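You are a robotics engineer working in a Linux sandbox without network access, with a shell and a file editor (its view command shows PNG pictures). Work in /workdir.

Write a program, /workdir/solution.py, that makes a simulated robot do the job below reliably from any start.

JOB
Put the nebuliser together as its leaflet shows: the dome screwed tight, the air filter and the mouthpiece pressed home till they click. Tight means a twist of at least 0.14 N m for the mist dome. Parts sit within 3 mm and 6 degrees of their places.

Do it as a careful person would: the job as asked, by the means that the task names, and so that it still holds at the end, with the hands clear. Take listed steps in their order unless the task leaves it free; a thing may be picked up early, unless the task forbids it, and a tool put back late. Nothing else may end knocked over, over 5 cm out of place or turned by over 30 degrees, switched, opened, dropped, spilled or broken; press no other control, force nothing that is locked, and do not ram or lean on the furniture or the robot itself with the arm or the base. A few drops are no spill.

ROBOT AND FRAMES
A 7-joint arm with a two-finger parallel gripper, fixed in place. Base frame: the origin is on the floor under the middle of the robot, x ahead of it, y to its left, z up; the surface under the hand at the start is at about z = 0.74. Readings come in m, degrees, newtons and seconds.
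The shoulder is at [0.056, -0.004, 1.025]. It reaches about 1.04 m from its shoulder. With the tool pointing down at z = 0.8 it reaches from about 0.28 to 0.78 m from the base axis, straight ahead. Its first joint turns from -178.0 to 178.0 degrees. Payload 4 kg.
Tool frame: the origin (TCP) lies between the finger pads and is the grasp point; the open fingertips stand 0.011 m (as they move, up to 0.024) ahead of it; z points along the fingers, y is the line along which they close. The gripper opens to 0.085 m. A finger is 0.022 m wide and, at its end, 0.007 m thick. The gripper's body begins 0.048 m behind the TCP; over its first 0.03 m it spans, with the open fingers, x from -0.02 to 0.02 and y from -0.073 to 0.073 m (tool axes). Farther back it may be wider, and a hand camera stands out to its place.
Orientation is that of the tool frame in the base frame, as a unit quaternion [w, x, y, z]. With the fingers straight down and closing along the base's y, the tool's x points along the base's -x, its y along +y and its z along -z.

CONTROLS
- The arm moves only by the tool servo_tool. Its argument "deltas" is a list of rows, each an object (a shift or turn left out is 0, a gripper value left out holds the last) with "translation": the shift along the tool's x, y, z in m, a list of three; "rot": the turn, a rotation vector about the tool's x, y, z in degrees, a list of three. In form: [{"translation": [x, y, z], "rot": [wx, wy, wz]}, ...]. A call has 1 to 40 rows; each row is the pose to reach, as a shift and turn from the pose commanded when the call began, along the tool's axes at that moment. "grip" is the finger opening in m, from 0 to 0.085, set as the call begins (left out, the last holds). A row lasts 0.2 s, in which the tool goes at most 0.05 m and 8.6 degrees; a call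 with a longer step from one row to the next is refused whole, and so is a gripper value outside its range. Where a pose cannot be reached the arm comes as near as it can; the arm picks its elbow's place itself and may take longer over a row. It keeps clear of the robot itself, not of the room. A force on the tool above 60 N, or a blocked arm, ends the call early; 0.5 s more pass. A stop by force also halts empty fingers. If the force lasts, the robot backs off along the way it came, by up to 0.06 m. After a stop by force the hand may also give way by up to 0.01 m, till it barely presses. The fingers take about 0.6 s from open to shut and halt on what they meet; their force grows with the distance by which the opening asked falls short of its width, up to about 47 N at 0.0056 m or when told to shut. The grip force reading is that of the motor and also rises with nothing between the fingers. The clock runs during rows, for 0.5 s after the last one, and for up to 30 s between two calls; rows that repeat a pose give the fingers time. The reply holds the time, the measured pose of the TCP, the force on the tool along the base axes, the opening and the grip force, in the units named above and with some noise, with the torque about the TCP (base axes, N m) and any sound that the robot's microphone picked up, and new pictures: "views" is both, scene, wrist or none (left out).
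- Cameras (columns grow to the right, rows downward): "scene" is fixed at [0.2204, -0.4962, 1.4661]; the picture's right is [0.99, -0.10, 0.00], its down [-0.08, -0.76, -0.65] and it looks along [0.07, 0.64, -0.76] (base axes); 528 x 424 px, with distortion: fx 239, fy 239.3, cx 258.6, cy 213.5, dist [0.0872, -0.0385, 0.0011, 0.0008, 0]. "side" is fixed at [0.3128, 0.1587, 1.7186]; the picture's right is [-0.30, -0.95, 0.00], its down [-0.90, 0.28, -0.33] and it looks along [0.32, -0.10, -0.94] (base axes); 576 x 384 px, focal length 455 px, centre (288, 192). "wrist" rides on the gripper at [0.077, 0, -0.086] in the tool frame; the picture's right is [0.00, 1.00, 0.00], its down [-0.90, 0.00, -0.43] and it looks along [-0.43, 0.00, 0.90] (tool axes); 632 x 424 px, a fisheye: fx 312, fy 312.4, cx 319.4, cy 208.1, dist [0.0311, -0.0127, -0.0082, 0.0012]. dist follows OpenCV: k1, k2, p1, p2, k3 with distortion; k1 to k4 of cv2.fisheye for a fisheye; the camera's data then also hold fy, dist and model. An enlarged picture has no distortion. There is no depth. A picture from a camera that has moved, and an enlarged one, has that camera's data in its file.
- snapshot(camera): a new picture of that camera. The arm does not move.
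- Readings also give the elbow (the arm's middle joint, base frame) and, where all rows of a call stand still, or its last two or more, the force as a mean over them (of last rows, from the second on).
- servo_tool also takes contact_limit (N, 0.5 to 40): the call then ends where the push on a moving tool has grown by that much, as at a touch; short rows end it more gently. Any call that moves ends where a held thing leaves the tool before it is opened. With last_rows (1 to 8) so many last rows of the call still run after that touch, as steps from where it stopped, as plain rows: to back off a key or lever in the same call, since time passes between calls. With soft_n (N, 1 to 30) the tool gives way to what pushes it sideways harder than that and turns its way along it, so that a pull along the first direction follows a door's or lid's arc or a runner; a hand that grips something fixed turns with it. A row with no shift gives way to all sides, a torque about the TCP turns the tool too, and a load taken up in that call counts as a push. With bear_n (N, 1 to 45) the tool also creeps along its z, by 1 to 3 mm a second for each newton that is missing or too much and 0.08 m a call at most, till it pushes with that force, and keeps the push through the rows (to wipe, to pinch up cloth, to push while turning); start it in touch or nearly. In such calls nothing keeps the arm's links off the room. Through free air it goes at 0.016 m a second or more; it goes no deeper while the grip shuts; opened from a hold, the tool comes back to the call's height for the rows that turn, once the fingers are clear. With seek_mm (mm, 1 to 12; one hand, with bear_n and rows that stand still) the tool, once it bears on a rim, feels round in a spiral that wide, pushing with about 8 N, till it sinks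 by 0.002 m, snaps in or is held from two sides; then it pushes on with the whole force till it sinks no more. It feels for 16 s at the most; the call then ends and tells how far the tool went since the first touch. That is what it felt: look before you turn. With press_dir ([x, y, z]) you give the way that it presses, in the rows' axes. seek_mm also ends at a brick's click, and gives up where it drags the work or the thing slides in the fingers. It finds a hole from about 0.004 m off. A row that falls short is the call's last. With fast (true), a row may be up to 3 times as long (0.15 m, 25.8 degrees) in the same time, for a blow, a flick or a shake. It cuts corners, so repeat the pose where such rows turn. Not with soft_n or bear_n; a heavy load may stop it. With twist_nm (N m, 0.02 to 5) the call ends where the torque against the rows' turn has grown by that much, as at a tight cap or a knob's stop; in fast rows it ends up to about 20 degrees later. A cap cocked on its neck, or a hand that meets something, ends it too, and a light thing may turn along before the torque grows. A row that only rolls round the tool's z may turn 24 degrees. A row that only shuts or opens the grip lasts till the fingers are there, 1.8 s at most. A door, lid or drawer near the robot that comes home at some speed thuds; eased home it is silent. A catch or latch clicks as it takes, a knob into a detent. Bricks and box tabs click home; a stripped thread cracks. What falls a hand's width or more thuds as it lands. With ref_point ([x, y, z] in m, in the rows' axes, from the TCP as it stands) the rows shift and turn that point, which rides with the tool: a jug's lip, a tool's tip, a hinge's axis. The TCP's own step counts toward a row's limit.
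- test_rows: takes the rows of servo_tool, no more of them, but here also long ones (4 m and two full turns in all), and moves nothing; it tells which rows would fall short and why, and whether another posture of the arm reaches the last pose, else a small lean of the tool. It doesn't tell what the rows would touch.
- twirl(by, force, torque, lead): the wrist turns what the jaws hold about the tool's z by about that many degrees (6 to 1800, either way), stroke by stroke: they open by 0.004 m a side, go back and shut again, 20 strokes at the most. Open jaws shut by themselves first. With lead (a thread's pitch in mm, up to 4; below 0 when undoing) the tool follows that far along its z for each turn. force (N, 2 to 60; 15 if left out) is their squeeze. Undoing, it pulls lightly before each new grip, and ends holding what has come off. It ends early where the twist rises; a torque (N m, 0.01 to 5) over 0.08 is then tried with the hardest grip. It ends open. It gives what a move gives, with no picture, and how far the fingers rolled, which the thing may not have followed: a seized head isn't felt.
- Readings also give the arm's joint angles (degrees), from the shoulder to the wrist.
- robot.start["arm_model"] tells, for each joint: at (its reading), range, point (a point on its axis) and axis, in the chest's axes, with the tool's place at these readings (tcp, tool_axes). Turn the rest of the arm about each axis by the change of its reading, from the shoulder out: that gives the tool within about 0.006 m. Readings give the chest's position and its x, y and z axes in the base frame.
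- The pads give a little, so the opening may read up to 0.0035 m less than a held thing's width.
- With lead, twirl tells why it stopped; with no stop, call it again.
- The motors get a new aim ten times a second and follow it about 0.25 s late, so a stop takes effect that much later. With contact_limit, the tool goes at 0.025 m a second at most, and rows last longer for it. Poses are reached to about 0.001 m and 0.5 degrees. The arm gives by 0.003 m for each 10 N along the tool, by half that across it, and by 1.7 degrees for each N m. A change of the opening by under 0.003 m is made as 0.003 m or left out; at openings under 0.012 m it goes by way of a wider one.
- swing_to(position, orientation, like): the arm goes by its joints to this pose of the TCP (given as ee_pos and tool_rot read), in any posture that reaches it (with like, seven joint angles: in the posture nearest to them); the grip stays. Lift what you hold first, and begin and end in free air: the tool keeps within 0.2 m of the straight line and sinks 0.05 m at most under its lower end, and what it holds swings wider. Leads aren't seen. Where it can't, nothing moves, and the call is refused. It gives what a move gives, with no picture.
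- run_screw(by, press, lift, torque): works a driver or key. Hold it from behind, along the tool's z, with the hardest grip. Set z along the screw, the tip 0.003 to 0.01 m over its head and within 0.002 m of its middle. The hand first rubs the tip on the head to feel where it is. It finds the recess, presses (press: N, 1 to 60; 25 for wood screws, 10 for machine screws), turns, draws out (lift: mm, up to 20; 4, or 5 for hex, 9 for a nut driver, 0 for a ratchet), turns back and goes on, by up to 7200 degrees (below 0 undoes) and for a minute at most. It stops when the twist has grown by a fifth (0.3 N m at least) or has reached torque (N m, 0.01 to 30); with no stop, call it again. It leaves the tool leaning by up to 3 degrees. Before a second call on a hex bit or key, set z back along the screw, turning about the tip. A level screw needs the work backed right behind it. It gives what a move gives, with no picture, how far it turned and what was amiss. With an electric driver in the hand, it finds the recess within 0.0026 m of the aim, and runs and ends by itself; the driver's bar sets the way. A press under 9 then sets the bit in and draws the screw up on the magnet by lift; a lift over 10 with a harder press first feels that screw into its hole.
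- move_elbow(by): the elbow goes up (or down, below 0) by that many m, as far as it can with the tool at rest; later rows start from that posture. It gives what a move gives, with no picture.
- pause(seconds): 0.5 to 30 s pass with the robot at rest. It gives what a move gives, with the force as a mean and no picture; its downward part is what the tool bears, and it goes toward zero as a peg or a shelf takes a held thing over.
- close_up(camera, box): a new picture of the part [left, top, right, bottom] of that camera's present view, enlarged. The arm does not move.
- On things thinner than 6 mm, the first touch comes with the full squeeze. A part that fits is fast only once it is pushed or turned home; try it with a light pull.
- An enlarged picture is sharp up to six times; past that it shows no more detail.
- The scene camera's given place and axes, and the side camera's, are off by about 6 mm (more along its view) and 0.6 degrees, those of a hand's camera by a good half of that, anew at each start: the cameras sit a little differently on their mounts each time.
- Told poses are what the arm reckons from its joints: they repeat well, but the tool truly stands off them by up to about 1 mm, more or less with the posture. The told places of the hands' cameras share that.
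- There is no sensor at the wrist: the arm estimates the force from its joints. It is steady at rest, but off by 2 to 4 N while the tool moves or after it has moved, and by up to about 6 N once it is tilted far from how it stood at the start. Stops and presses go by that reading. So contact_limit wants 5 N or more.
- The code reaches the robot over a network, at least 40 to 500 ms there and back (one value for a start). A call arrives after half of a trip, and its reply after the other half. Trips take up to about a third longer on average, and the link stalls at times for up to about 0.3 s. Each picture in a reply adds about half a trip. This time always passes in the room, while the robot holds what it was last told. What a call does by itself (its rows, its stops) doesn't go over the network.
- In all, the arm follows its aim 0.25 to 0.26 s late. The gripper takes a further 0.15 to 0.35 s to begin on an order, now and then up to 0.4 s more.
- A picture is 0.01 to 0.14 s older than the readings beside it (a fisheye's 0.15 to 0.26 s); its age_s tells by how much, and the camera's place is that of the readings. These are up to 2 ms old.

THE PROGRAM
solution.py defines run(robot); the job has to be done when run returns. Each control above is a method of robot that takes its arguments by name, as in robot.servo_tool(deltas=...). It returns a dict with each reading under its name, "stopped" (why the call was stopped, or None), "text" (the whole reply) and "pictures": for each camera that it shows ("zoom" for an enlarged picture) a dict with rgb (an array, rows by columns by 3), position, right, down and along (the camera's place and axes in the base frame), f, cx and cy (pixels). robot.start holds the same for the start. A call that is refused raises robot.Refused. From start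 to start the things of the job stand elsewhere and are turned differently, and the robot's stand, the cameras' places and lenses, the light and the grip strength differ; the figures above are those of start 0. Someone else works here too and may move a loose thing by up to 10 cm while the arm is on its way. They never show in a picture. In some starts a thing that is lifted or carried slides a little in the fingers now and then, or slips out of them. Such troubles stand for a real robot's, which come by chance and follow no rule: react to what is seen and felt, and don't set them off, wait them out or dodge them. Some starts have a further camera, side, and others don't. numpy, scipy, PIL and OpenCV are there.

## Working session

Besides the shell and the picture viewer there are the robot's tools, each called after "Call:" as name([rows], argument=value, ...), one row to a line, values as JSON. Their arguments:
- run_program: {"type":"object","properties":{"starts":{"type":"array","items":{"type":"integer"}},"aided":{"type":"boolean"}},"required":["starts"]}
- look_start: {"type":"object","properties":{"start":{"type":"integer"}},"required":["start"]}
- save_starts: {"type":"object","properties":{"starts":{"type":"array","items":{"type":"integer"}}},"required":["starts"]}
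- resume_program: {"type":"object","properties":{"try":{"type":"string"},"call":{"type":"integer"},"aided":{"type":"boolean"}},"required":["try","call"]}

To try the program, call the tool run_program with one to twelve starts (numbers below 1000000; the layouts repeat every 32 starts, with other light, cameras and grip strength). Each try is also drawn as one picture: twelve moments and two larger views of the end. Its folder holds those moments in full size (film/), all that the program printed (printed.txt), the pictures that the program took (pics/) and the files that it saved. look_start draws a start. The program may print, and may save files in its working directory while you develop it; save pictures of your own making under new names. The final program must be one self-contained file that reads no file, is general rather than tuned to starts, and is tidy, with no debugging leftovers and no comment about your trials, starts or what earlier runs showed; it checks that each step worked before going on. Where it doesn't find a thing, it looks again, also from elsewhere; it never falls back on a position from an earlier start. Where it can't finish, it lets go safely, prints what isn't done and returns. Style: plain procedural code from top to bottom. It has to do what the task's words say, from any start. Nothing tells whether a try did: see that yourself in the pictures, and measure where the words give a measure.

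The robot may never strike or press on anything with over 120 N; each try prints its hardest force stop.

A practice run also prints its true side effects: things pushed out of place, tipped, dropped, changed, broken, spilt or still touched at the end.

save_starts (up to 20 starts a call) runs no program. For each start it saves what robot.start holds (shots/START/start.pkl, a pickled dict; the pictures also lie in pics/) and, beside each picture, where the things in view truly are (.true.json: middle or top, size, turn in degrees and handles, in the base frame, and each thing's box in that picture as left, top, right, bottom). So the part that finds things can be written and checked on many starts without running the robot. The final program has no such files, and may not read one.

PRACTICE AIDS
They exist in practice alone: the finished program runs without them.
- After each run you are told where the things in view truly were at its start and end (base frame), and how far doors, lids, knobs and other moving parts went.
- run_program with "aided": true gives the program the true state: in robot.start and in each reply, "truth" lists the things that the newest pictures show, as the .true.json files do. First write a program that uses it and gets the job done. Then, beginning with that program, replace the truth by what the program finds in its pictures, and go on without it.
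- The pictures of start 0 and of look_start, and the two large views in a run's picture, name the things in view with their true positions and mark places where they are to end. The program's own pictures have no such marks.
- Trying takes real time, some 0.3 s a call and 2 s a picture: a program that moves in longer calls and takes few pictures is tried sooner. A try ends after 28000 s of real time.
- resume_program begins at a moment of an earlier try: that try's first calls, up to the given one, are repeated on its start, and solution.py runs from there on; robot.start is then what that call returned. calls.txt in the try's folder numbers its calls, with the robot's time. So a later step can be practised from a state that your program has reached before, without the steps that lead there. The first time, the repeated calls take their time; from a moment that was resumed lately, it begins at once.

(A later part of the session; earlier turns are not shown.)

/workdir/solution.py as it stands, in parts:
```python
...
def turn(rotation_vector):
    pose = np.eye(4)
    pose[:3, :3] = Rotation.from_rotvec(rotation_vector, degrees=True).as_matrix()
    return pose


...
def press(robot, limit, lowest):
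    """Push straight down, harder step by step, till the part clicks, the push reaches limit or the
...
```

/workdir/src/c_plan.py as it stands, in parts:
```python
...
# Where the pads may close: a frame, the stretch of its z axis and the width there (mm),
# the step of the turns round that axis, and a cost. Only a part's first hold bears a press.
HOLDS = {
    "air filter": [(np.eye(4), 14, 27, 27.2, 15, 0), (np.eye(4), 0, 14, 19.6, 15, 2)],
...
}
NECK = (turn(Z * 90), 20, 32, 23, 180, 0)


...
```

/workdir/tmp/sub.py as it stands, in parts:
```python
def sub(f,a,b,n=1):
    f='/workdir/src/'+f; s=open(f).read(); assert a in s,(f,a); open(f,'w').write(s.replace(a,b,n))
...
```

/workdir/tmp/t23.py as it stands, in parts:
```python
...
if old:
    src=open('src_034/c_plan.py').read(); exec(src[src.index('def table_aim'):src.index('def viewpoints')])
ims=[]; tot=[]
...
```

```bash
cd /workdir && cat src/d_arm.py
```

```text
# ---------------------------------------------------------------- the arm

HOME = shift((0.43, 0, 1.08)) @ turn(Y * -20) @ DOWN
HOME_JOINTS = [0, 0, 0, 100, 0, 60, 0]


def note(reply):
    """Keep what a reply tells about the arm."""
    tool = shift(reply["ee_pos"])
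    tool[:3, :3] = Rotation.from_quat(np.roll(reply["tool_rot"], -1)).as_matrix()
    world.update(tool=tool, opening=reply["width"], elbow=reply["elbow"], joints=reply["joint angles"])
    if "left the tool" in (reply.get("stopped") or ""):
        world["slipped"] = True
    if "snap" in reply.get("text", ""):
        world["fast"] = True
    return reply


def rows_to(tools):
    steps = inverse(world["tool"]) @ np.array(tools)
    return [{"translation": step[:3, 3].tolist(), "rot": turn_of(step).tolist()} for step in steps]


def between(start, end, step):
    """Poses on the straight way from start to end, the end included."""
    move, twist = end[:3, 3] - start[:3, 3], turn_of(inverse(start) @ end)
    count = int(max(np.linalg.norm(move) / step, np.linalg.norm(twist) / 7)) + 1
    return [shift(move * share) @ start @ turn(twist * share) for share in np.arange(1, count + 1) / count]


def follow(robot, path, step=0.035, **options):
    """Move through the poses of a path and come to rest. Tells why it stopped short, if it did."""
    tools = [tool for start, end in zip([world["tool"], *path], path) for tool in between(start, end, step)]
    while tools:
        count = 16 if len(tools) > 19 else 19
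        batch, tools = tools[:count], tools[count:]
        batch += [] if tools else batch[-1:] * 3
        batch = between(world["tool"], batch[0], 0.045)[:-1] + batch
        reply = note(robot.servo_tool(deltas=rows_to(batch), **options))
        if reply["stopped"]:
            return reply["stopped"]
    return None


def in_reach(robot, path):
    picked = np.linspace(0, len(path) - 1, min(len(path), 40)).round().astype(int)
    return "would fall short" not in robot.test_rows(deltas=rows_to(np.array(path)[picked]))


def distance_to(tool):
    return np.linalg.norm(tool[:3, 3] - world["tool"][:3, 3])


def mend_posture(robot):
    """Start afresh if the elbow has wandered to the side or behind the shoulder."""
    if world["joints"][1] < -12 or abs(world["joints"][2]) > 75:
        swing_home(robot)


def travel(robot, end, load=np.zeros((0, 3))):
    """Go to a pose by way of free air, keeping the elbow up. True if the tool got there."""
    mend_posture(robot)
    if not in_reach(robot, route(world["tool"], end, world["opening"], load)):
        swing_home(robot)
    path = route(world["tool"], end, world["opening"], load)
    for leg in np.array_split(path[1:-1], len(path) // 16 + 1):
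        if follow(robot, leg):
            return False
        sag = arm_at(world["tool"])[1][2] - world["elbow"][2]
        if sag > 0.06:
            note(robot.move_elbow(by=min(sag - 0.01, 0.3)))
    if distance_to(end) > 2 * MM:
        follow(robot, [end], 0.01, contact_limit=12)
    return distance_to(end) < 6 * MM


def creep(robot, end, limit, slow=14 * MM):
    """Go straight to a pose, slowly over the last stretch, unless the tool touches something first."""
    near = shift((world["tool"] - end)[:3, 3] * slow / max(distance_to(end), slow)) @ end
    return follow(robot, between(world["tool"], near, 5 * MM) + between(near, end, 1.5 * MM), contact_limit=limit)


def set_fingers(robot, opening):
    note(robot.servo_tool(deltas=[{}], grip=float(np.clip(opening, 0, 0.085))))
    note(robot.servo_tool(deltas=[{}, {}]))
    world["slipped"] = False


def swing_home(robot):
    """Rise, then take the posture that all plans start from."""
    above = world["tool"].copy()
    above[2, 3] = max(above[2, 3], 1.12)
    follow(robot, [above])
    orientation = np.roll(Rotation.from_matrix(HOME[:3, :3]).as_quat(), 1)
    try:
        note(robot.swing_to(position=HOME[:3, 3].tolist(), orientation=orientation.tolist(), like=HOME_JOINTS))
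    except robot.Refused:
        follow(robot, [shift(Z * 0.04) @ HOME, HOME])


def close_up(robot, box):
    picture = robot.close_up(camera="wrist", box=[int(edge) for edge in box])["pictures"]["zoom"]
    view = make_view(picture, world["tool"][:3, 3], world["opening"])
    world["tool"] = view["tool"]
    return view


def look_at(robot, spot, radius):
    """A close-up that shows everything within radius of a spot."""
    lens = world["lens"]
    seen = place(inverse(world["tool"] @ world["mount"]), spot)
    pixel = (lens["cx"], lens["cy"]) + lens["f"] * np.radians(angle(seen, Z)) * unit(seen[:2])
    half = np.clip(lens["f"] * radius / np.linalg.norm(seen), 53, 180)
    pixel = np.clip(pixel, half, np.array(lens["rgb"].shape[1::-1]) - half)
    return close_up(robot, [*(pixel - half), *(pixel + half)])


# ---------------------------------------------------------------- finding things

SURVEYS = [[(x, y, 20) for x, y in ((0.43, 0), (0.43, -0.28), (0.63, -0.28), (0.63, 0), (0.63, 0.28), (0.43, 0.28))],
           [(x, y, 12) for x, y in ((0.48, 0.13), (0.45, 0.38), (0.62, 0.36), (0.68, 0.13), (0.68, -0.13),
                                    (0.62, -0.36), (0.45, -0.38), (0.48, -0.13))]]


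def overhead(x, y, tilt, height=1.08):
    return shift((x, y, height)) @ turn(Y * -tilt) @ DOWN


def middle_of(name, pose):
    return place(pose, SHAPES[name]["middle"])


def on_nebuliser(name, pose):
    return name in PARTS and "nebuliser" in world["poses"] and middle_of(name, pose)[2] > TABLE + 0.06


def set_pose(name, pose):
    """Record where a thing is; what lies on the nebuliser goes along with it."""
    poses = world["poses"]
    if SHAPES[name]["round"] and abs(pose[2, 2]) < 0.99:
        up = pose[2, :3]
        pose = pose @ turn(Z * np.degrees(np.arctan2(up[1], up[0])))
    if name == "nebuliser":
        poses.update({part: pose @ inverse(poses[name]) @ poses[part]
                      for part in poses if on_nebuliser(part, poses[part])})
    poses[name] = pose


def get_ready(robot):
    """Calibrate the hand camera on the fingers and find the leaflet, which stands in the way."""
    world.update(poses={}, fitted=[], held=None, mount=MOUNT, lens=robot.start["pictures"]["wrist"])
    note(robot.start)
    swing_home(robot)
    follow(robot, [overhead(0.43, 0, 57)], grip=0.085)
    back_of_table = close_up(robot, [150, 0, 490, 340])
    follow(robot, [HOME, overhead(0.66, 0.15, 38, 1.06)])
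    pads = [close_up(robot, [130, 220, 260, 390]), close_up(robot, [380, 220, 510, 390])]
    set_fingers(robot, 0.04)
    calibrate(pads + [close_up(robot, [220, 180, 420, 380])])
    set_fingers(robot, 0.085)
    set_pose("leaflet", search_leaflet(back_of_table)[1])


def survey(robot, stations):
    """Pictures of the whole table from above."""
    swing_home(robot)
    views = []
    for station in stations:
        follow(robot, [overhead(*station)])
        views.append(close_up(robot, [195, 0, 445, 250]))
    light = np.concatenate([view["light"][::8, ::8].reshape(-1, 3) for view in views])
    world["grey"] = np.median(light[light[:, 1] > np.median(light[:, 1])], 0)
    map_table(views)
    return views


def sightings(views, name):
    """The likeliest few places of a thing in survey views, as (score, pose), best first."""
    found = []
    for view in views:
        lens = camera(view)
        ray = lens[:3, :3] @ np.r_[(np.array(view["light"].shape[1::-1]) / 2 - view["centre"]) / view["f"], 1]
        found += search([view], name, lens[:3, 3] + ray * (TABLE - lens[2, 3]) / ray[2], 0.2, TABLE)
        if name != "nebuliser" and "nebuliser" in world["poses"] and "surveyed" in world:
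            found += search([view], name, world["poses"]["nebuliser"][:3, 3], 0.1, TABLE + 0.07)
    apart = []
    for rating, pose in best_first(found):
        if all(np.linalg.norm(middle_of(name, pose) - middle_of(name, other)) > 0.04 for _, other in apart):
            apart.append((rating, pose))
    return [(rating, pose) for rating, pose in apart[:3] if rating > 0.3]


def floor_under(name, pose):
    """The height of the table or of the nebuliser's top if the thing rests there, else None."""
    lowest = place(pose, SHAPES[name]["hull"])[:, 2].min()
    return next((floor for floor in (TABLE, TABLE + 0.07) if abs(lowest - floor) < 3 * MM), None)


def register(views):
    """Correct the nebuliser's pose from views of it. Gives those that show it where it
    should be, each shifted so that it agrees with the corrected pose."""
    thing, before = SHAPES["nebuliser"], world["poses"]["nebuliser"]
    fits = [(view, fit([view], thing, before, (3, 3, 1.5, 0.2, 0.2, 3), 5 * MM)) for view in views]
    fits = [(view, seen) for view, seen in fits if agreement(view, thing, seen) > 0.3]
    if fits:
        mean = np.mean([seen for _, seen in fits], 0)
        heading = np.degrees(np.arctan2(mean[1, 0], mean[0, 0]))
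        set_pose("nebuliser", shift((*mean[:2, 3], TABLE)) @ turn(Z * heading))
    return [dict(view, tool=world["poses"]["nebuliser"] @ inverse(seen) @ view["tool"]) for view, seen in fits]


def view_twice(robot, spot, radius):
    """Close-ups of a spot from two sides."""
    load = load_of(*world["held"][:2]) if world["held"] else np.zeros((0, 3))
    views = []
    map_heights()
    for _ in range(2):
        mend_posture(robot)
        for tool in viewpoints(spot, views):
            if in_reach(robot, route(world["tool"], tool, world["opening"], load)) and travel(robot, tool, load):
                views.append(look_at(robot, spot, radius))
                break
    return views


def inspect(robot, name, pose):
    """Look closely where a thing should be, and record its pose if it is there."""
    thing, spot = SHAPES[name], middle_of(name, pose)
    views = view_twice(robot, spot + Z * 0.03 * (name == "nebuliser"), thing["size"] + 0.03)
    if on_nebuliser(name, pose):
        views = register(views)
    if not views:
        return False
    found = search(views, name, spot, 0.04, floor_under(name, pose) or TABLE)
    if name in PARTS:
        for guess in [pose, seat_of(name)] if on_nebuliser(name, pose) else [pose]:
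            guess = fit(views, thing, guess, (5, 5, 5, 10, 10, 10), 4 * MM)
            found.append((score(views, name, guess) - 0.05, guess))
        if best_first(found)[0][0] < 0.7:
            map_heights(name)
            askew = search_askew(views, name, spot, world["heights"][26][cells(spot)])
            found += [(rating - 0.05, guess) for rating, guess in askew]
    rating, pose = best_first(found)[0]
    if rating > 0.52:
        set_pose(name, pose)
    return rating > 0.52


def find_all(robot, stations):
    """Survey the table for all loose things; doubtful sightings get a closer look."""
    views = survey(robot, stations)
    names = [name for name in SHAPES if name not in ["leaflet", *world["fitted"]]
             and not (world["held"] and name == world["held"][0])]
    doubtful = {}
    for name in names:
        found = sightings(views, name)
        if found and (found[0][0] >= 0.7 or name not in world["poses"]):
            set_pose(name, found[0][1])
        if found and found[0][0] < 0.7:
            doubtful[name] = found
    world["surveyed"] = True
    for name, found in doubtful.items():
        any(inspect(robot, name, pose) for _, pose in found)


def locate(robot, name):
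    """Look where a thing was last seen, then over the whole table, then so from elsewhere."""
    for stations in SURVEYS + [None]:
        if name in world["poses"] and inspect(robot, name, world["poses"][name]):
            return True
        if stations:
            find_all(robot, stations)
    return False
```

```bash
cd /workdir && cat src/e_job.py
```

```text
# ---------------------------------------------------------------- the job

# In the leaflet's order. For each part: where its foot comes on the nebuliser, how high
# above that foot the fingers must stay, how far short of its seat it may stop under a light
# push, and how much less than its width the fingers are told.
PARTS = {
    "air filter": {"seat": PORT + Z * 56 * MM, "rim": 14 * MM, "short": 6 * MM, "squeeze": 8 * MM},
    "medicine cup": {"seat": COLLAR + Z * 56 * MM, "rim": 28 * MM, "short": 3 * MM, "squeeze": 5 * MM},
    "mist baffle": {"seat": COLLAR + Z * 89 * MM, "rim": 9 * MM, "short": 3 * MM, "squeeze": 8 * MM},
    "mist dome": {"seat": COLLAR + Z * 71 * MM, "rim": 10 * MM, "short": 9 * MM, "squeeze": 6 * MM},
    "mouthpiece": {"seat": COLLAR + Z * 136 * MM, "rim": 2.8 * MM, "short": 9.5 * MM, "squeeze": 8 * MM},
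}
CLICKING = ("air filter", "mouthpiece")
LOOSE = ("medicine cup", "mist baffle")
HARD_SQUEEZE = 13 * MM


def seat_of(name):
    return world["poses"]["nebuliser"] @ shift(PARTS[name]["seat"])


def off_seat(name):
    """How far a part is from its seat: sideways, upward, and in degrees."""
    offset = inverse(seat_of(name)) @ world["poses"][name]
    twist = angle(offset[:3, 2], Z) if SHAPES[name]["round"] else np.linalg.norm(turn_of(offset))
    moved = middle_of(name, offset) - SHAPES[name]["middle"]
    return np.linalg.norm(moved[:2]), moved[2], twist


def aims_for(name):
    """Where to bring a part: its seat, else upright on the table, else some other way up there."""
    seat = seat_of(name)
    poses = np.array([seat @ turn(Z * heading) for heading in range(0, 360, 15 if SHAPES[name]["round"] else 360)])
    yield {"poses": poses, "costs": np.zeros(len(poses)), "holds": HOLDS[name][:1 if name in CLICKING else None],
           "floor": seat[2, 3] + PARTS[name]["rim"], "steepest": 23, "home": True}
    yield from table_aims(name)


def table_aims(name):
    for up in SHAPES[name]["rests"]:
        aim = table_aim(name, up)
        if len(aim["poses"]):
            yield aim


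def plan_ahead(name):
    """Mark the places on the table from which a part would get no further, till its best move leads on."""
    map_heights(name)
    for _ in range(8):
        aims = list(aims_for(name))
        for rank, aim in enumerate(aims):
            options = moves(name, world["poses"][name], aim)
            if options:
                break
        if not options or rank == 0 or any(moves(name, options[0][4], aim) for aim in aims[:min(rank, 2)]):
            return
        world["dead ends"].append(options[0][4])


def choose_move(robot, name, aims):
    """The best grasp that serves the first aim that can be served, as (grasp, width, gap).
    Grasps like those that missed before come late."""
    mend_posture(robot)
    map_heights(name)
    for aim in aims:
        options, tried = moves(name, world["poses"][name], aim), []
        options.sort(key=lambda option: option[0] + 3 * sum(np.abs(option[1] @ option[2] - miss).max() < 0.2
                                                            for miss in world["misses"]))
        for _, pose, grasp, width, end in options:
            tool, back = pose @ grasp, way_back(name, grasp, width)
            if any(np.abs(tool - a).max() + np.abs(end @ grasp - b).max() < 0.4 for a, b in tried):
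                continue
            tried.append((tool, end @ grasp))
            gap = GAPS[min(tightness(tool[None], width, back)[0], 1)]
            path = [*route(world["tool"], tool @ shift(-Z * back), width + 2 * gap),
                    *route(tool, end @ grasp, width, load_of(name, grasp))]
            if in_reach(robot, path):
                world["poses"][name] = pose
                return grasp, width, gap
            if len(tried) > 10:
                break
    return None


def reach_for(robot, name, grasp, width, gap):
    """Bring the open fingers round a part, after a last look at it from just before them."""
    thing, pose = SHAPES[name], world["poses"][name]
    back = shift(-Z * way_back(name, grasp, width))
    map_heights()
    set_fingers(robot, width + 2 * gap)
    if not travel(robot, pose @ grasp @ back):
        return False
    view = look_at(robot, middle_of(name, pose), thing["size"] + 0.01)
    lean = 1e-4 if abs(pose[2, 2]) > 0.9999 else 1.5
    pose = fit([view], thing, pose, (2, 2, 1, lean, lean, 2), floor=floor_under(name, pose))
    if agreement(view, thing, pose) < 0.4:
        return False
    world["poses"][name] = pose
    follow(robot, [pose @ grasp @ back])
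    for _ in range(2):
        creep(robot, pose @ grasp, 8)
        if distance_to(pose @ grasp) < 2 * MM:
            return True
    follow(robot, [pose @ grasp @ back])
    return False


def let_go(robot, name, grasp, width, gap):
    set_fingers(robot, width + 2 * gap)
    world["held"] = None
    world["poses"][name] = world["tool"] @ inverse(grasp)
    away = world["tool"] @ shift(-Z * way_back(name, grasp, width))
    follow(robot, [away], 0.015)


def holding(width):
    return not world["slipped"] and width - 6 * MM < world["opening"] < width + 3 * MM


def comes_free(robot, width):
    """Pull lightly on what the fingers hold; if it does not come, ease off again."""
    start = world["tool"]
    if follow(robot, [shift(Z * 16 * MM) @ start], 2 * MM, contact_limit=8) and holding(width):
        follow(robot, [start], 2 * MM)
        return False
    return True


def pick_up(robot, name, grasp, width, gap):
    """Gives "held", "missed", or "fast" for a part that does not come with a light pull."""
    world["misses"].append(world["poses"][name] @ grasp)
    if not reach_for(robot, name, grasp, width, gap):
        return "missed"
    set_fingers(robot, width - PARTS[name]["squeeze"])
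    outcome = "missed" if not holding(width) else "held" if comes_free(robot, width) else "fast"
    if outcome == "held":
        world.update(held=(name, grasp, width, gap, world["poses"].pop(name)), misses=[])
    else:
        let_go(robot, name, grasp, width, gap)
    return outcome


def see_in_hand(view, name, grasp, width):
    """The grasp as the picture shows it, as (score, grasp). The part may have slid, tipped and
    rolled between the pads; most likely it slid straight down."""
    thing, tool, soft = SHAPES[name], view["tool"], softened(view, 1.5)
    frame = next(hold[0] for hold in HOLDS[name] if hold[3] * MM == width)
    slides = grid(span(-20, 20, 0.7), [0], span(-14, 26, 0.7)) @ tool[:3, :3].T
    pad = shift(Z * (fingertips(view["opening"]) - 12 * MM))
    down = -tool[:3, :3] @ (tool[2, :3] * (1, 0, 1))
    sunk = [(0, 0.04, shift(down * depth * MM) @ tool @ inverse(grasp)) for depth in range(2, 31, 2)]
    tipped = []
    for spin in [0] if thing["round"] else range(-20, 21, 4):
        rolled = inverse(grasp) @ frame @ turn(Z * spin) @ inverse(frame)
        sunk.append((0, 0.005 * abs(spin), tool @ rolled))
        for lean in range(-12, 13, 3) if spin else range(-90, 91, 3):
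            pose = tool @ pad @ turn(Y * lean) @ inverse(pad) @ rolled
            doubt = 0.06 + 0.003 * np.linalg.norm(slides, axis=1) + 0.007 * abs(lean) + 0.005 * abs(spin)
            doubt = np.minimum(doubt, 0.22)
            votes = votes_for(soft, thing, pose, slides * MM) - doubt
            best = votes.argmax()
            tipped.append((votes[best], doubt[best], shift(slides[best] * MM) @ pose))
    found = []
    for _, doubt, pose in sunk + best_first(tipped)[:10]:
        slack = (2, 0.3, 2, 0.7, 1.5, 0.7 if thing["round"] else 2) if doubt < 0.22 else (2, 1, 2, 3, 3, 3)
        pose = fit([view], thing, pose, slack, 1.5 * MM, axes=tool[:3, :3])
        found.append((agreement(view, thing, pose) - doubt, pose))
    rating, pose = best_first(found)[0]
    return rating, inverse(pose) @ tool


def choose_end(robot, name, grasp, width, aims):
    """For the part as it is held, the best pose at the first aim that can be served."""
    for aim in aims:
        tool = aim["poses"][0] @ grasp
        if (all(hold[3] * MM != width for hold in aim["holds"]) or tilt_of(tool) > aim["steepest"] + 6
                or place(tool, fingers(width, 0))[:, 2].min() < aim["floor"] - MM):
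            continue
        for _, _, end, gap in placings(name, aim, [(0, grasp)], width)[:8]:
            if in_reach(robot, route(world["tool"], end @ grasp, width, load_of(name, grasp))):
                return end, gap, aim["home"]
    return None


def press(robot, limit, lowest):
    """Push straight down, harder step by step, till the part clicks, the push reaches limit or the
    tool sinks to this height. Each step makes up for the arm giving sideways and tipping. Then ease off."""
    start = asked = world["tool"]
    rest = np.array(note(robot.pause(seconds=0.5))["mean force"])
    force = np.zeros(3)
    for _ in range(25):
        if world["fast"] or world["slipped"] or force[2] > limit or world["tool"][2, 3] < lowest:
            break
        aim = shift((world["tool"] - start)[:3, 3] + np.r_[0.3 * force[:2], -3] * MM) @ start
        asked = asked @ inverse(world["tool"]) @ aim
        rows = rows_to(between(world["tool"], aim, 2 * MM) + [aim] * 2)
        force = note(robot.servo_tool(deltas=rows))["ft_force"] - rest
    follow(robot, [world["tool"] @ inverse(asked) @ world["tool"]], 5 * MM)


def lower(robot, tool):
    """Lower the held part till it touches down. Gives how far that is above this pose of the tool."""
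    follow(robot, [shift(Z * (world["tool"] - tool)[2, 3]) @ tool])
    short = np.inf
    while short > 2 * MM and not world["slipped"]:
        creep(robot, shift(-Z * 6 * MM) @ tool, 6, 24 * MM)
        before, short = short, (world["tool"] - tool)[2, 3]
        if short > before - MM:
            break
    return short


def feel_for_opening(robot):
    """Feel round on a rim till the held part sinks in."""
    note(robot.servo_tool(deltas=[{}] * 3, bear_n=10, seek_mm=4, press_dir=(-world["tool"][2, :3]).tolist()))


def set_in(robot, name, tool, width):
    """Set the held part into its seat; the air filter is pressed home at once. True if it went in."""
    def on_rim():
        return holding(width) and PARTS[name]["short"] < (world["tool"] - tool)[2, 3] < 0.02

    lower(robot, tool)
    if name in CLICKING and on_rim():
        press(robot, 14, tool[2, 3] + PARTS[name]["short"] - MM)
    if on_rim():
        feel_for_opening(robot)
    if (world["tool"] - tool)[2, 3] > PARTS[name]["short"] or not holding(width):
        return False
    if name == "air filter":
        set_fingers(robot, width - HARD_SQUEEZE)
        press(robot, 48, tool[2, 3] - 4 * MM)
    return True


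def put_down(robot):
    """Lower what is held till it touches something, and let go."""
    name, grasp, width, gap, _ = world["held"]
    height = place(world["tool"], np.r_[load_of(name, grasp), fingers(width, 0)])[:, 2].min() - TABLE
    lower(robot, shift(-Z * height) @ world["tool"])
    let_go(robot, name, grasp, width, gap)


def note_fall(name, grasp):
    """Expect a part that left the fingers on whatever lies under them."""
    spot = middle_of(name, world["tool"] @ inverse(grasp))
    floor = world["heights"][2][cells(spot)]
    world["poses"][name] = resting(SHAPES[name], Z, 0, spot, floor if floor < spot[2] else TABLE)
    world["held"] = None


def seat_in_view(view, name, grasp, end):
    """The end pose on the nebuliser as this view shows it, or None if the nebuliser has moved."""
    end = inverse(world["poses"]["nebuliser"]) @ end
    world["poses"][name] = view["tool"] @ inverse(grasp)
    registered = register([view])
    del world["poses"][name]
    if not registered:
        return None
    return view["tool"] @ inverse(registered[0]["tool"]) @ world["poses"]["nebuliser"] @ end


def deliver(robot, aims_of):
    """Carry the held part to the first aim that can be served, put it there and let go."""
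    name, grasp, width, gap, origin = world["held"]
    for attempt in range(8):
        if not holding(width):
            break
        mend_posture(robot)
        map_heights()
        choice = choose_end(robot, name, grasp, width, aims_of(name) if attempt < 4 else table_aims(name))
        end, gap, home = choice or (origin, gap, False)
        load = load_of(name, grasp)
        if not travel(robot, raised([end @ grasp], width, load)[0], load) or not holding(width):
            continue
        spot = (middle_of(name, end) + middle_of(name, world["tool"] @ inverse(grasp))) / 2
        view = look_at(robot, spot, 0.09 if home else 0.06)
        rating, seen = see_in_hand(view, name, grasp, width)
        if home and rating < 0.48:
            aims_of = table_aims
            continue
        if rating < 0.3:
            break
        slid = np.linalg.norm(turn_of(inverse(grasp) @ seen)) > 5 or np.abs(seen - grasp)[:3, 3].max() > 5 * MM
        grasp = seen
        world["held"] = (name, grasp, width, gap, origin)
        if slid:
            continue
        if home:
            end = seat_in_view(view, name, grasp, end)
            if end is None:
                aims_of = aims_of if locate(robot, "nebuliser") else table_aims
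                continue
            done = set_in(robot, name, end @ grasp, width)
        else:
            done = lower(robot, end @ grasp) < 10 * MM and holding(width)
            world["plain"][cells(middle_of(name, end))] &= done
        if done:
            let_go(robot, name, grasp, width, gap)
            return
        if holding(width):
            follow(robot, [shift(Z * 0.03) @ world["tool"]], 0.01)
    if holding(width):
        put_down(robot)
    else:
        note_fall(name, grasp)
        set_fingers(robot, width + 2 * GAPS[1])


def roll(robot):
    """Turn the tool clockwise by a degree and give the twist that the wrist reads."""
    return note(robot.servo_tool(deltas=[{"rot": [0, 0, 1]}] * 3))["moment"][2]


def screw_dome(robot):
    """Screw the dome down from where it rests on the collar. True once it is tight, which
    shows in the twist at the wrist, or in the heavy nebuliser turning along."""
    name, width = "mist dome", 58.6 * MM
    before = world["poses"]["nebuliser"]
    world["poses"][name] = seat_of(name) @ shift(Z * off_seat(name)[1])
    spins = np.array([shift(Z * 0.04) @ turn(Z * spin) @ DOWN for spin in range(0, 360, 15)])
    grasp = spins[awkwardness(world["poses"][name] @ spins).argmin()]
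    if not reach_for(robot, name, grasp, width, 6 * MM):
        return False
    note(robot.twirl(by=1000, force=15, torque=0.2, lead=3))
    idle = max([roll(robot) for _ in range(4)])
    set_fingers(robot, width - 8 * MM)
    twists = []
    while len(twists) < 13 and sum(twist > 0.4 for twist in twists[-2:]) < 2:
        twists.append(roll(robot) - idle)
    let_go(robot, name, inverse(seat_of(name)) @ world["tool"], width, 6 * MM)
    turned = locate(robot, "nebuliser") and turn_of(inverse(before) @ world["poses"]["nebuliser"])[2] < -3
    world["poses"][name] = seat_of(name)
    return min(twists[-2:]) > 0.4 or turned


def press_mouthpiece(robot):
    """Take the mouthpiece where it sits loose on the dome, turn it true and press it home. Held by its
    neck it cannot roll, and the fingertips bear on the shoulder of its socket."""
    name, seat = "mouthpiece", seat_of("mouthpiece")
    move = choose_move(robot, name, [dict(next(aims_for(name)), holds=[NECK])])
    if move and reach_for(robot, name, *move):
        grasp, width, _ = move
        set_fingers(robot, width - HARD_SQUEEZE)
        if off_seat(name)[1] > 3 * MM:
            follow(robot, [shift((world["poses"][name] - seat)[:3, 3]) @ seat @ grasp])
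        world["fast"] = False
        press(robot, 48, (seat @ grasp)[2, 3] - 8 * MM)
        let_go(robot, name, *move)


def make_room(robot, name):
    """Move the nearest other loose part to a bare place. True if one was taken."""
    def apart(other):
        return np.linalg.norm(middle_of(other, world["poses"][other]) - middle_of(name, world["poses"][name]))

    for other in sorted(set(PARTS) & set(world["poses"]) - {name, *world["fitted"]}, key=apart):
        move = apart(other) < 0.15 and locate(robot, other) and choose_move(robot, other, table_aims(other))
        if move and pick_up(robot, other, *move) == "held":
            deliver(robot, table_aims)
            return True
    return False


def move_part(robot, name):
    """Take a part to its seat, or to the table where one grasp will not do. False if no grasp suits."""
    plan_ahead(name)
    move = choose_move(robot, name, aims_for(name))
    if move is None:
        if not make_room(robot, name):
            find_all(robot, SURVEYS[1])
        return False
    outcome = pick_up(robot, name, *move)
    world["fast"] = outcome == "fast" and name in CLICKING
    if outcome == "held":
        deliver(robot, aims_for)
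    elif len(world["misses"]) % 3 == 2:
        find_all(robot, SURVEYS[0])
    return True


def fit_part(robot, name):
    """Work on a part till it is seen in its seat and, unless it lies loose there, is known to be fast."""
    world.update({"fast": False, "misses": [], "dead ends": []})
    presses = blocked = 0
    for _ in range(30):
        if blocked > 4 or not locate(robot, name):
            return False
        aside, above, twist = off_seat(name)
        if aside < 3 * MM and abs(above) < 3 * MM and twist < 6 and (world["fast"] or name in LOOSE):
            return True
        entered = aside < 5 * MM and abs(above) < 14 * MM
        if name == "mouthpiece" and entered and twist < 20 and presses < 2:
            presses += 1
            press_mouthpiece(robot)
        elif name == "mist dome" and entered and twist < 6 and above < 10 * MM:
            world["fast"] = screw_dome(robot)
        else:
            presses = 0
            blocked += not move_part(robot, name)
    return False


def assemble(robot):
    get_ready(robot)
    find_all(robot, SURVEYS[0])
    if locate(robot, "nebuliser"):
        for name in PARTS:
            if name in ("mist dome", "mouthpiece"):
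                survey(robot, SURVEYS[0])
            if not fit_part(robot, name):
                break
            world["fitted"].append(name)
    swing_home(robot)


def run(robot):
    try:
        assemble(robot)
    except robot.Refused as refusal:
        print("The robot refused a move:", refusal)
        if world["held"]:
            put_down(robot)
    missing = [name for name in PARTS if name not in world["fitted"]]
    print("Not done: " + ", ".join(missing) if missing else "The nebuliser is assembled.")
```

```bash
cd /workdir/tmp && python - <<'E'
from sub import *
sub('c_plan.py','''# the step of the turns round that axis, and a cost. Only a part's first hold bears a press.
''','''# the step of the turns round that axis, and a cost. Parts that click are seated by their first hold.
''')
sub('c_plan.py','''NECK = (turn(Z * 90), 20, 32, 23, 180, 0)
''','''# The hold across the mouthpiece's neck, by which it is pressed home.
NECK = (turn(Z * 90), 20, 32, 23, 180, 0)
''')
E
cd /workdir && ./build.sh && awk 'length>120{print FILENAME": "FNR": "length}' solution.py; cat build.sh; cat src/z_dev.py | head -80; cat tmp/lg.sh tmp/sum.sh; ls runs | tail -20
```

```text
1612 solution.py
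#!/bin/bash
cd /workdir; cat src/[a-e]_*.py > solution.py; [ "$1" = dev ] && cat src/z_dev.py >> solution.py; python -m pyflakes solution.py 2>/dev/null; wc -l solution.py


# ================= DEV WRAPPER =================
import time as _t, pickle as _pk
np.set_printoptions(suppress=True, precision=1, linewidth=200)
_N = {"n": 0, "depth": 0, "truth": None}
_LOG = open("log.txt", "w")
def _p(*a): print(" " * _N["depth"] + " ".join(str(x) for x in a), file=_LOG, flush=True)
def _fmt(v):
    if isinstance(v, np.ndarray) and v.shape == (4, 4):
        return f"<{v[:3,3]*1000} z{np.round(v[:3,2],2).tolist()} x{np.round(v[:3,0],2).tolist()}>"
    if isinstance(v, list) and v and isinstance(v[0], tuple): v = v[0]
    if isinstance(v, (tuple, list)): return "(" + ",".join(_fmt(x) for x in v[:5]) + ")"
    if isinstance(v, (float, np.floating)): return f"{v:.4f}"
    if isinstance(v, (str, bool, int, np.bool_)) or v is None: return str(v)
    return "."
def _wrap(fn):
    f = globals()[fn]
    def g(*a, **k):
        t = _t.process_time(); _p(">", fn, *[x for x in a if isinstance(x, str)]); _N["depth"] += 1
        try: r = f(*a, **k)
        finally: _N["depth"] -= 1
        _p("<", fn, _fmt(r), f"{_t.process_time()-t:.0f}s"); return r
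    globals()[fn] = g
for _f in "get_ready find_all inspect plan_ahead choose_move reach_for pick_up choose_end press press_mouthpiece set_in lower feel_for_opening comes_free make_room search_askew deliver screw_dome fit_part see_in_hand off_seat swing_home".split(): _wrap(_f)
_agreement = agreement
_mv = make_view
def make_view(picture, *a): return dict(_mv(picture, *a), raw=np.log(picture["rgb"].astype(np.float32) + 8))
def _save(view, thing, pose, tag):
    im = np.clip(np.exp(view["light"]) - 8, 0, 255).astype(np.uint8).copy()
    pts = outline(thing, pose, camera(view)[:3, 3])[0]; sh = in_sight(view, thing, pts)
    for u, s in zip(project(view, pts).clip(-999, 9999), sh):
        cv2.circle(im, (int(u[0] * 16), int(u[1] * 16)), 16, (255, 0, 0) if s else (0, 0, 255), -1, cv2.LINE_AA, 4)
    _pk.dump(dict(rgb=cv2.imencode(".png", np.round(np.exp(view.get("raw", view["light"])) - 8).clip(0, 255).astype(np.uint8))[1], world={k: world[k] for k in ("mount", "grey", "poses")}, pose=pose, prior=_N.get("prior"), **{k: view[k] for k in ("tool", "opening", "f", "centre")}), open(f"v{_N['n']+1:03d}.pkl", "wb"))
    _N["n"] += 1; cv2.imwrite(f"d{_N['n']:03d}_{tag.replace(' ','_')}.jpg", im[..., ::-1])
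def agreement(view, thing, pose):
    import sys
    r = _agreement(view, thing, pose); who = sys._getframe(1).f_code.co_name
    if who in ("reach_for",): _save(view, thing, pose, who); _p(who, f"agree {r:.2f} pic {_N['n']}", _fmt(pose))
    return r
_see = see_in_hand
def see_in_hand(view, name, grasp, width):
    _N["prior"] = grasp; r = _see(view, name, grasp, width); g = r[1]
    _save(view, SHAPES[name], view["tool"] @ inverse(g), "hand")
    d = inverse(g) @ grasp
    _p("hand", f"agree {_agreement(view, SHAPES[name], view['tool'] @ inverse(g)):.2f} pic {_N['n']} moved", (place(inverse(g), SHAPES[name]['middle']) - place(inverse(grasp), SHAPES[name]['middle'])) * 1000, turn_of(d)); return r
_search = search
def search(views, name, centre, radius, floor):
    r = _search(views, name, centre, radius, floor)
    if radius < 0.05: _N["views"] = views; _p("search", f"{r[0][0]:.2f}")
    return r
_roll = roll
def roll(robot):
    r = _roll(robot); _N.setdefault("tw", []).append(r); return r
_sd = screw_dome
def screw_dome(robot):
    _N["tw"] = []; r = _sd(robot); _p("twists", _N["tw"]); return r
_inspect = inspect
def inspect(robot, name, pose):
    _N["views"] = []; r = _inspect(robot, name, pose); pose = world["poses"].get(name, pose)
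    for v in _N["views"]: _save(v, SHAPES[name], pose, name)
    _p("seen" if r else "UNSEEN", name, f"{score(_N['views'], name, pose) if _N['views'] else -1:.2f} pic {_N['n']}", _fmt(pose), "mid", middle_of(name, pose) * 1000); return r
class _R:
    def __init__(s, r): s.r = r; s.start = r.start; s.Refused = r.Refused; s.n = 0
    def __getattr__(s, k):
        def f(**a):
            r = getattr(s.r, k)(**a); s.n += 1
            if k == "test_rows":
                if "would fall short" in r: _p("! test", str(r["would fall short"])[:160])
            elif "ee_pos" in r and (r.get("stopped") or "heard" in r["text"] or "contact_limit" in a or "short" in r["text"] or k != "servo_tool" or abs(r["ft_force"][2]) > 9) and k != "close_up":
                _p("!", s.n, k, r["ee_pos"], "F", r["ft_force"], "w", r["width"], "q", [round(q) for q in r["joint angles"]], str(r.get("stopped"))[:70], [l for l in r["text"].split("\n") if "heard" in l or "short" in l])
            return r
        return f
_run = run
def run(robot):
    _run(_R(robot))
#!/bin/bash
f=/workdir/runs/$1/log.txt; [ -f $f ] || f=/workdir/runs/$1/printed.txt
grep -v "^ *> \|^ *search\|< inspect\|< see_in_hand\|< reach_for True\|swing\|< lower\|< comes_free True\|off_seat\|pick_up held\|deliver False" $f | sed -E 's/^ +//; s/ None \[\]//; s/stopped in row ([0-9]+): the force on the tool changed.*/TOUCH\1/; s/servo_tool //; s/ q \[[^]]*\]//; s/ [0-9]+s$//; s/ mid \[.*//; s/^! test row [0-9, ]*\(row [0-9]*: ([^(;]*).*/! test \1/; s/out of reach, approached as far as the arm can/OOR/; s/ \(1 is at the shoulder\)//; s/-0\.0\b/0/g; s/\b0\.0\b/0/g; s/, /,/g' | grep -v "^! [0-9]* \[.*F \[[^]]*\] w [0-9.]*$" | uniq | cut -c1-150
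#!/bin/bash
cd /workdir
for r in $(ls -d runs/$1_* | sort -V); do f=$r/log.txt; echo "$(basename $r): slip $(grep -c 'left the tool' $f) unseen $(grep -c UNSEEN $f) missed $(grep -c '< pick_up missed' $f) picks $(grep -c '< pick_up held' $f) seek $(grep -c '< feel_for' $f) nopress $(grep -c 'press_home False' $f) noplan $(grep -c 'choose_move None' $f) noend $(grep -c 'choose_end None' $f) screw $(grep -c '< screw_dome' $f) OOR $(grep 'out of reach' $f | grep -vc 'joint 6 at') limit $(grep -c 'passed its limit' $f) tw $(grep twists $f | tail -1 | sed -E 's/.*, ([^,]*, [^,]*)\]/\1/')"; done
036_start38
036_start39
036_start40
036_start41
036_start42
036_start43
037_start44
037_start45
037_start46
037_start47
037_start50
037_start54
038_start48
038_start49
038_start51
038_start52
038_start53
038_start55
038_start56
038_start57
```

```bash
cd /workdir && python - <<'E'
import re,ast
s=open('solution.py').read()
t=ast.parse(s)
names=[n.name for n in t.body if isinstance(n,ast.FunctionDef)]
for n in t.body:
    if isinstance(n,ast.Assign):
        for g in n.targets:
            names+= [e.id for e in ast.walk(g) if isinstance(e,ast.Name)]
for n in names:
    c=len(re.findall(r'\b'+n+r'\b',s))
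    if c<2: print('unused',n)
print(len(names))
print(set(re.findall(r'world\["([a-z ]+)"\]',s)))
E
grep -n "print(" solution.py; grep -n "open(" solution.py
```

```text
158
{'elbow', 'slipped', 'poses', 'held', 'joints', 'fast', 'surveyed', 'mount', 'dead ends', 'grey', 'lens', 'inland', 'heights', 'fitted', 'misses', 'plain', 'tool', 'opening'}
1608:        print("The robot refused a move:", refusal)
1612:    print("Not done: " + ", ".join(missing) if missing else "The nebuliser is assembled.")
```

```bash
cd /workdir && rm -rf tmp/src_039 && cp -r src tmp/src_039 && ./build.sh dev
```

```text
1688 solution.py
```

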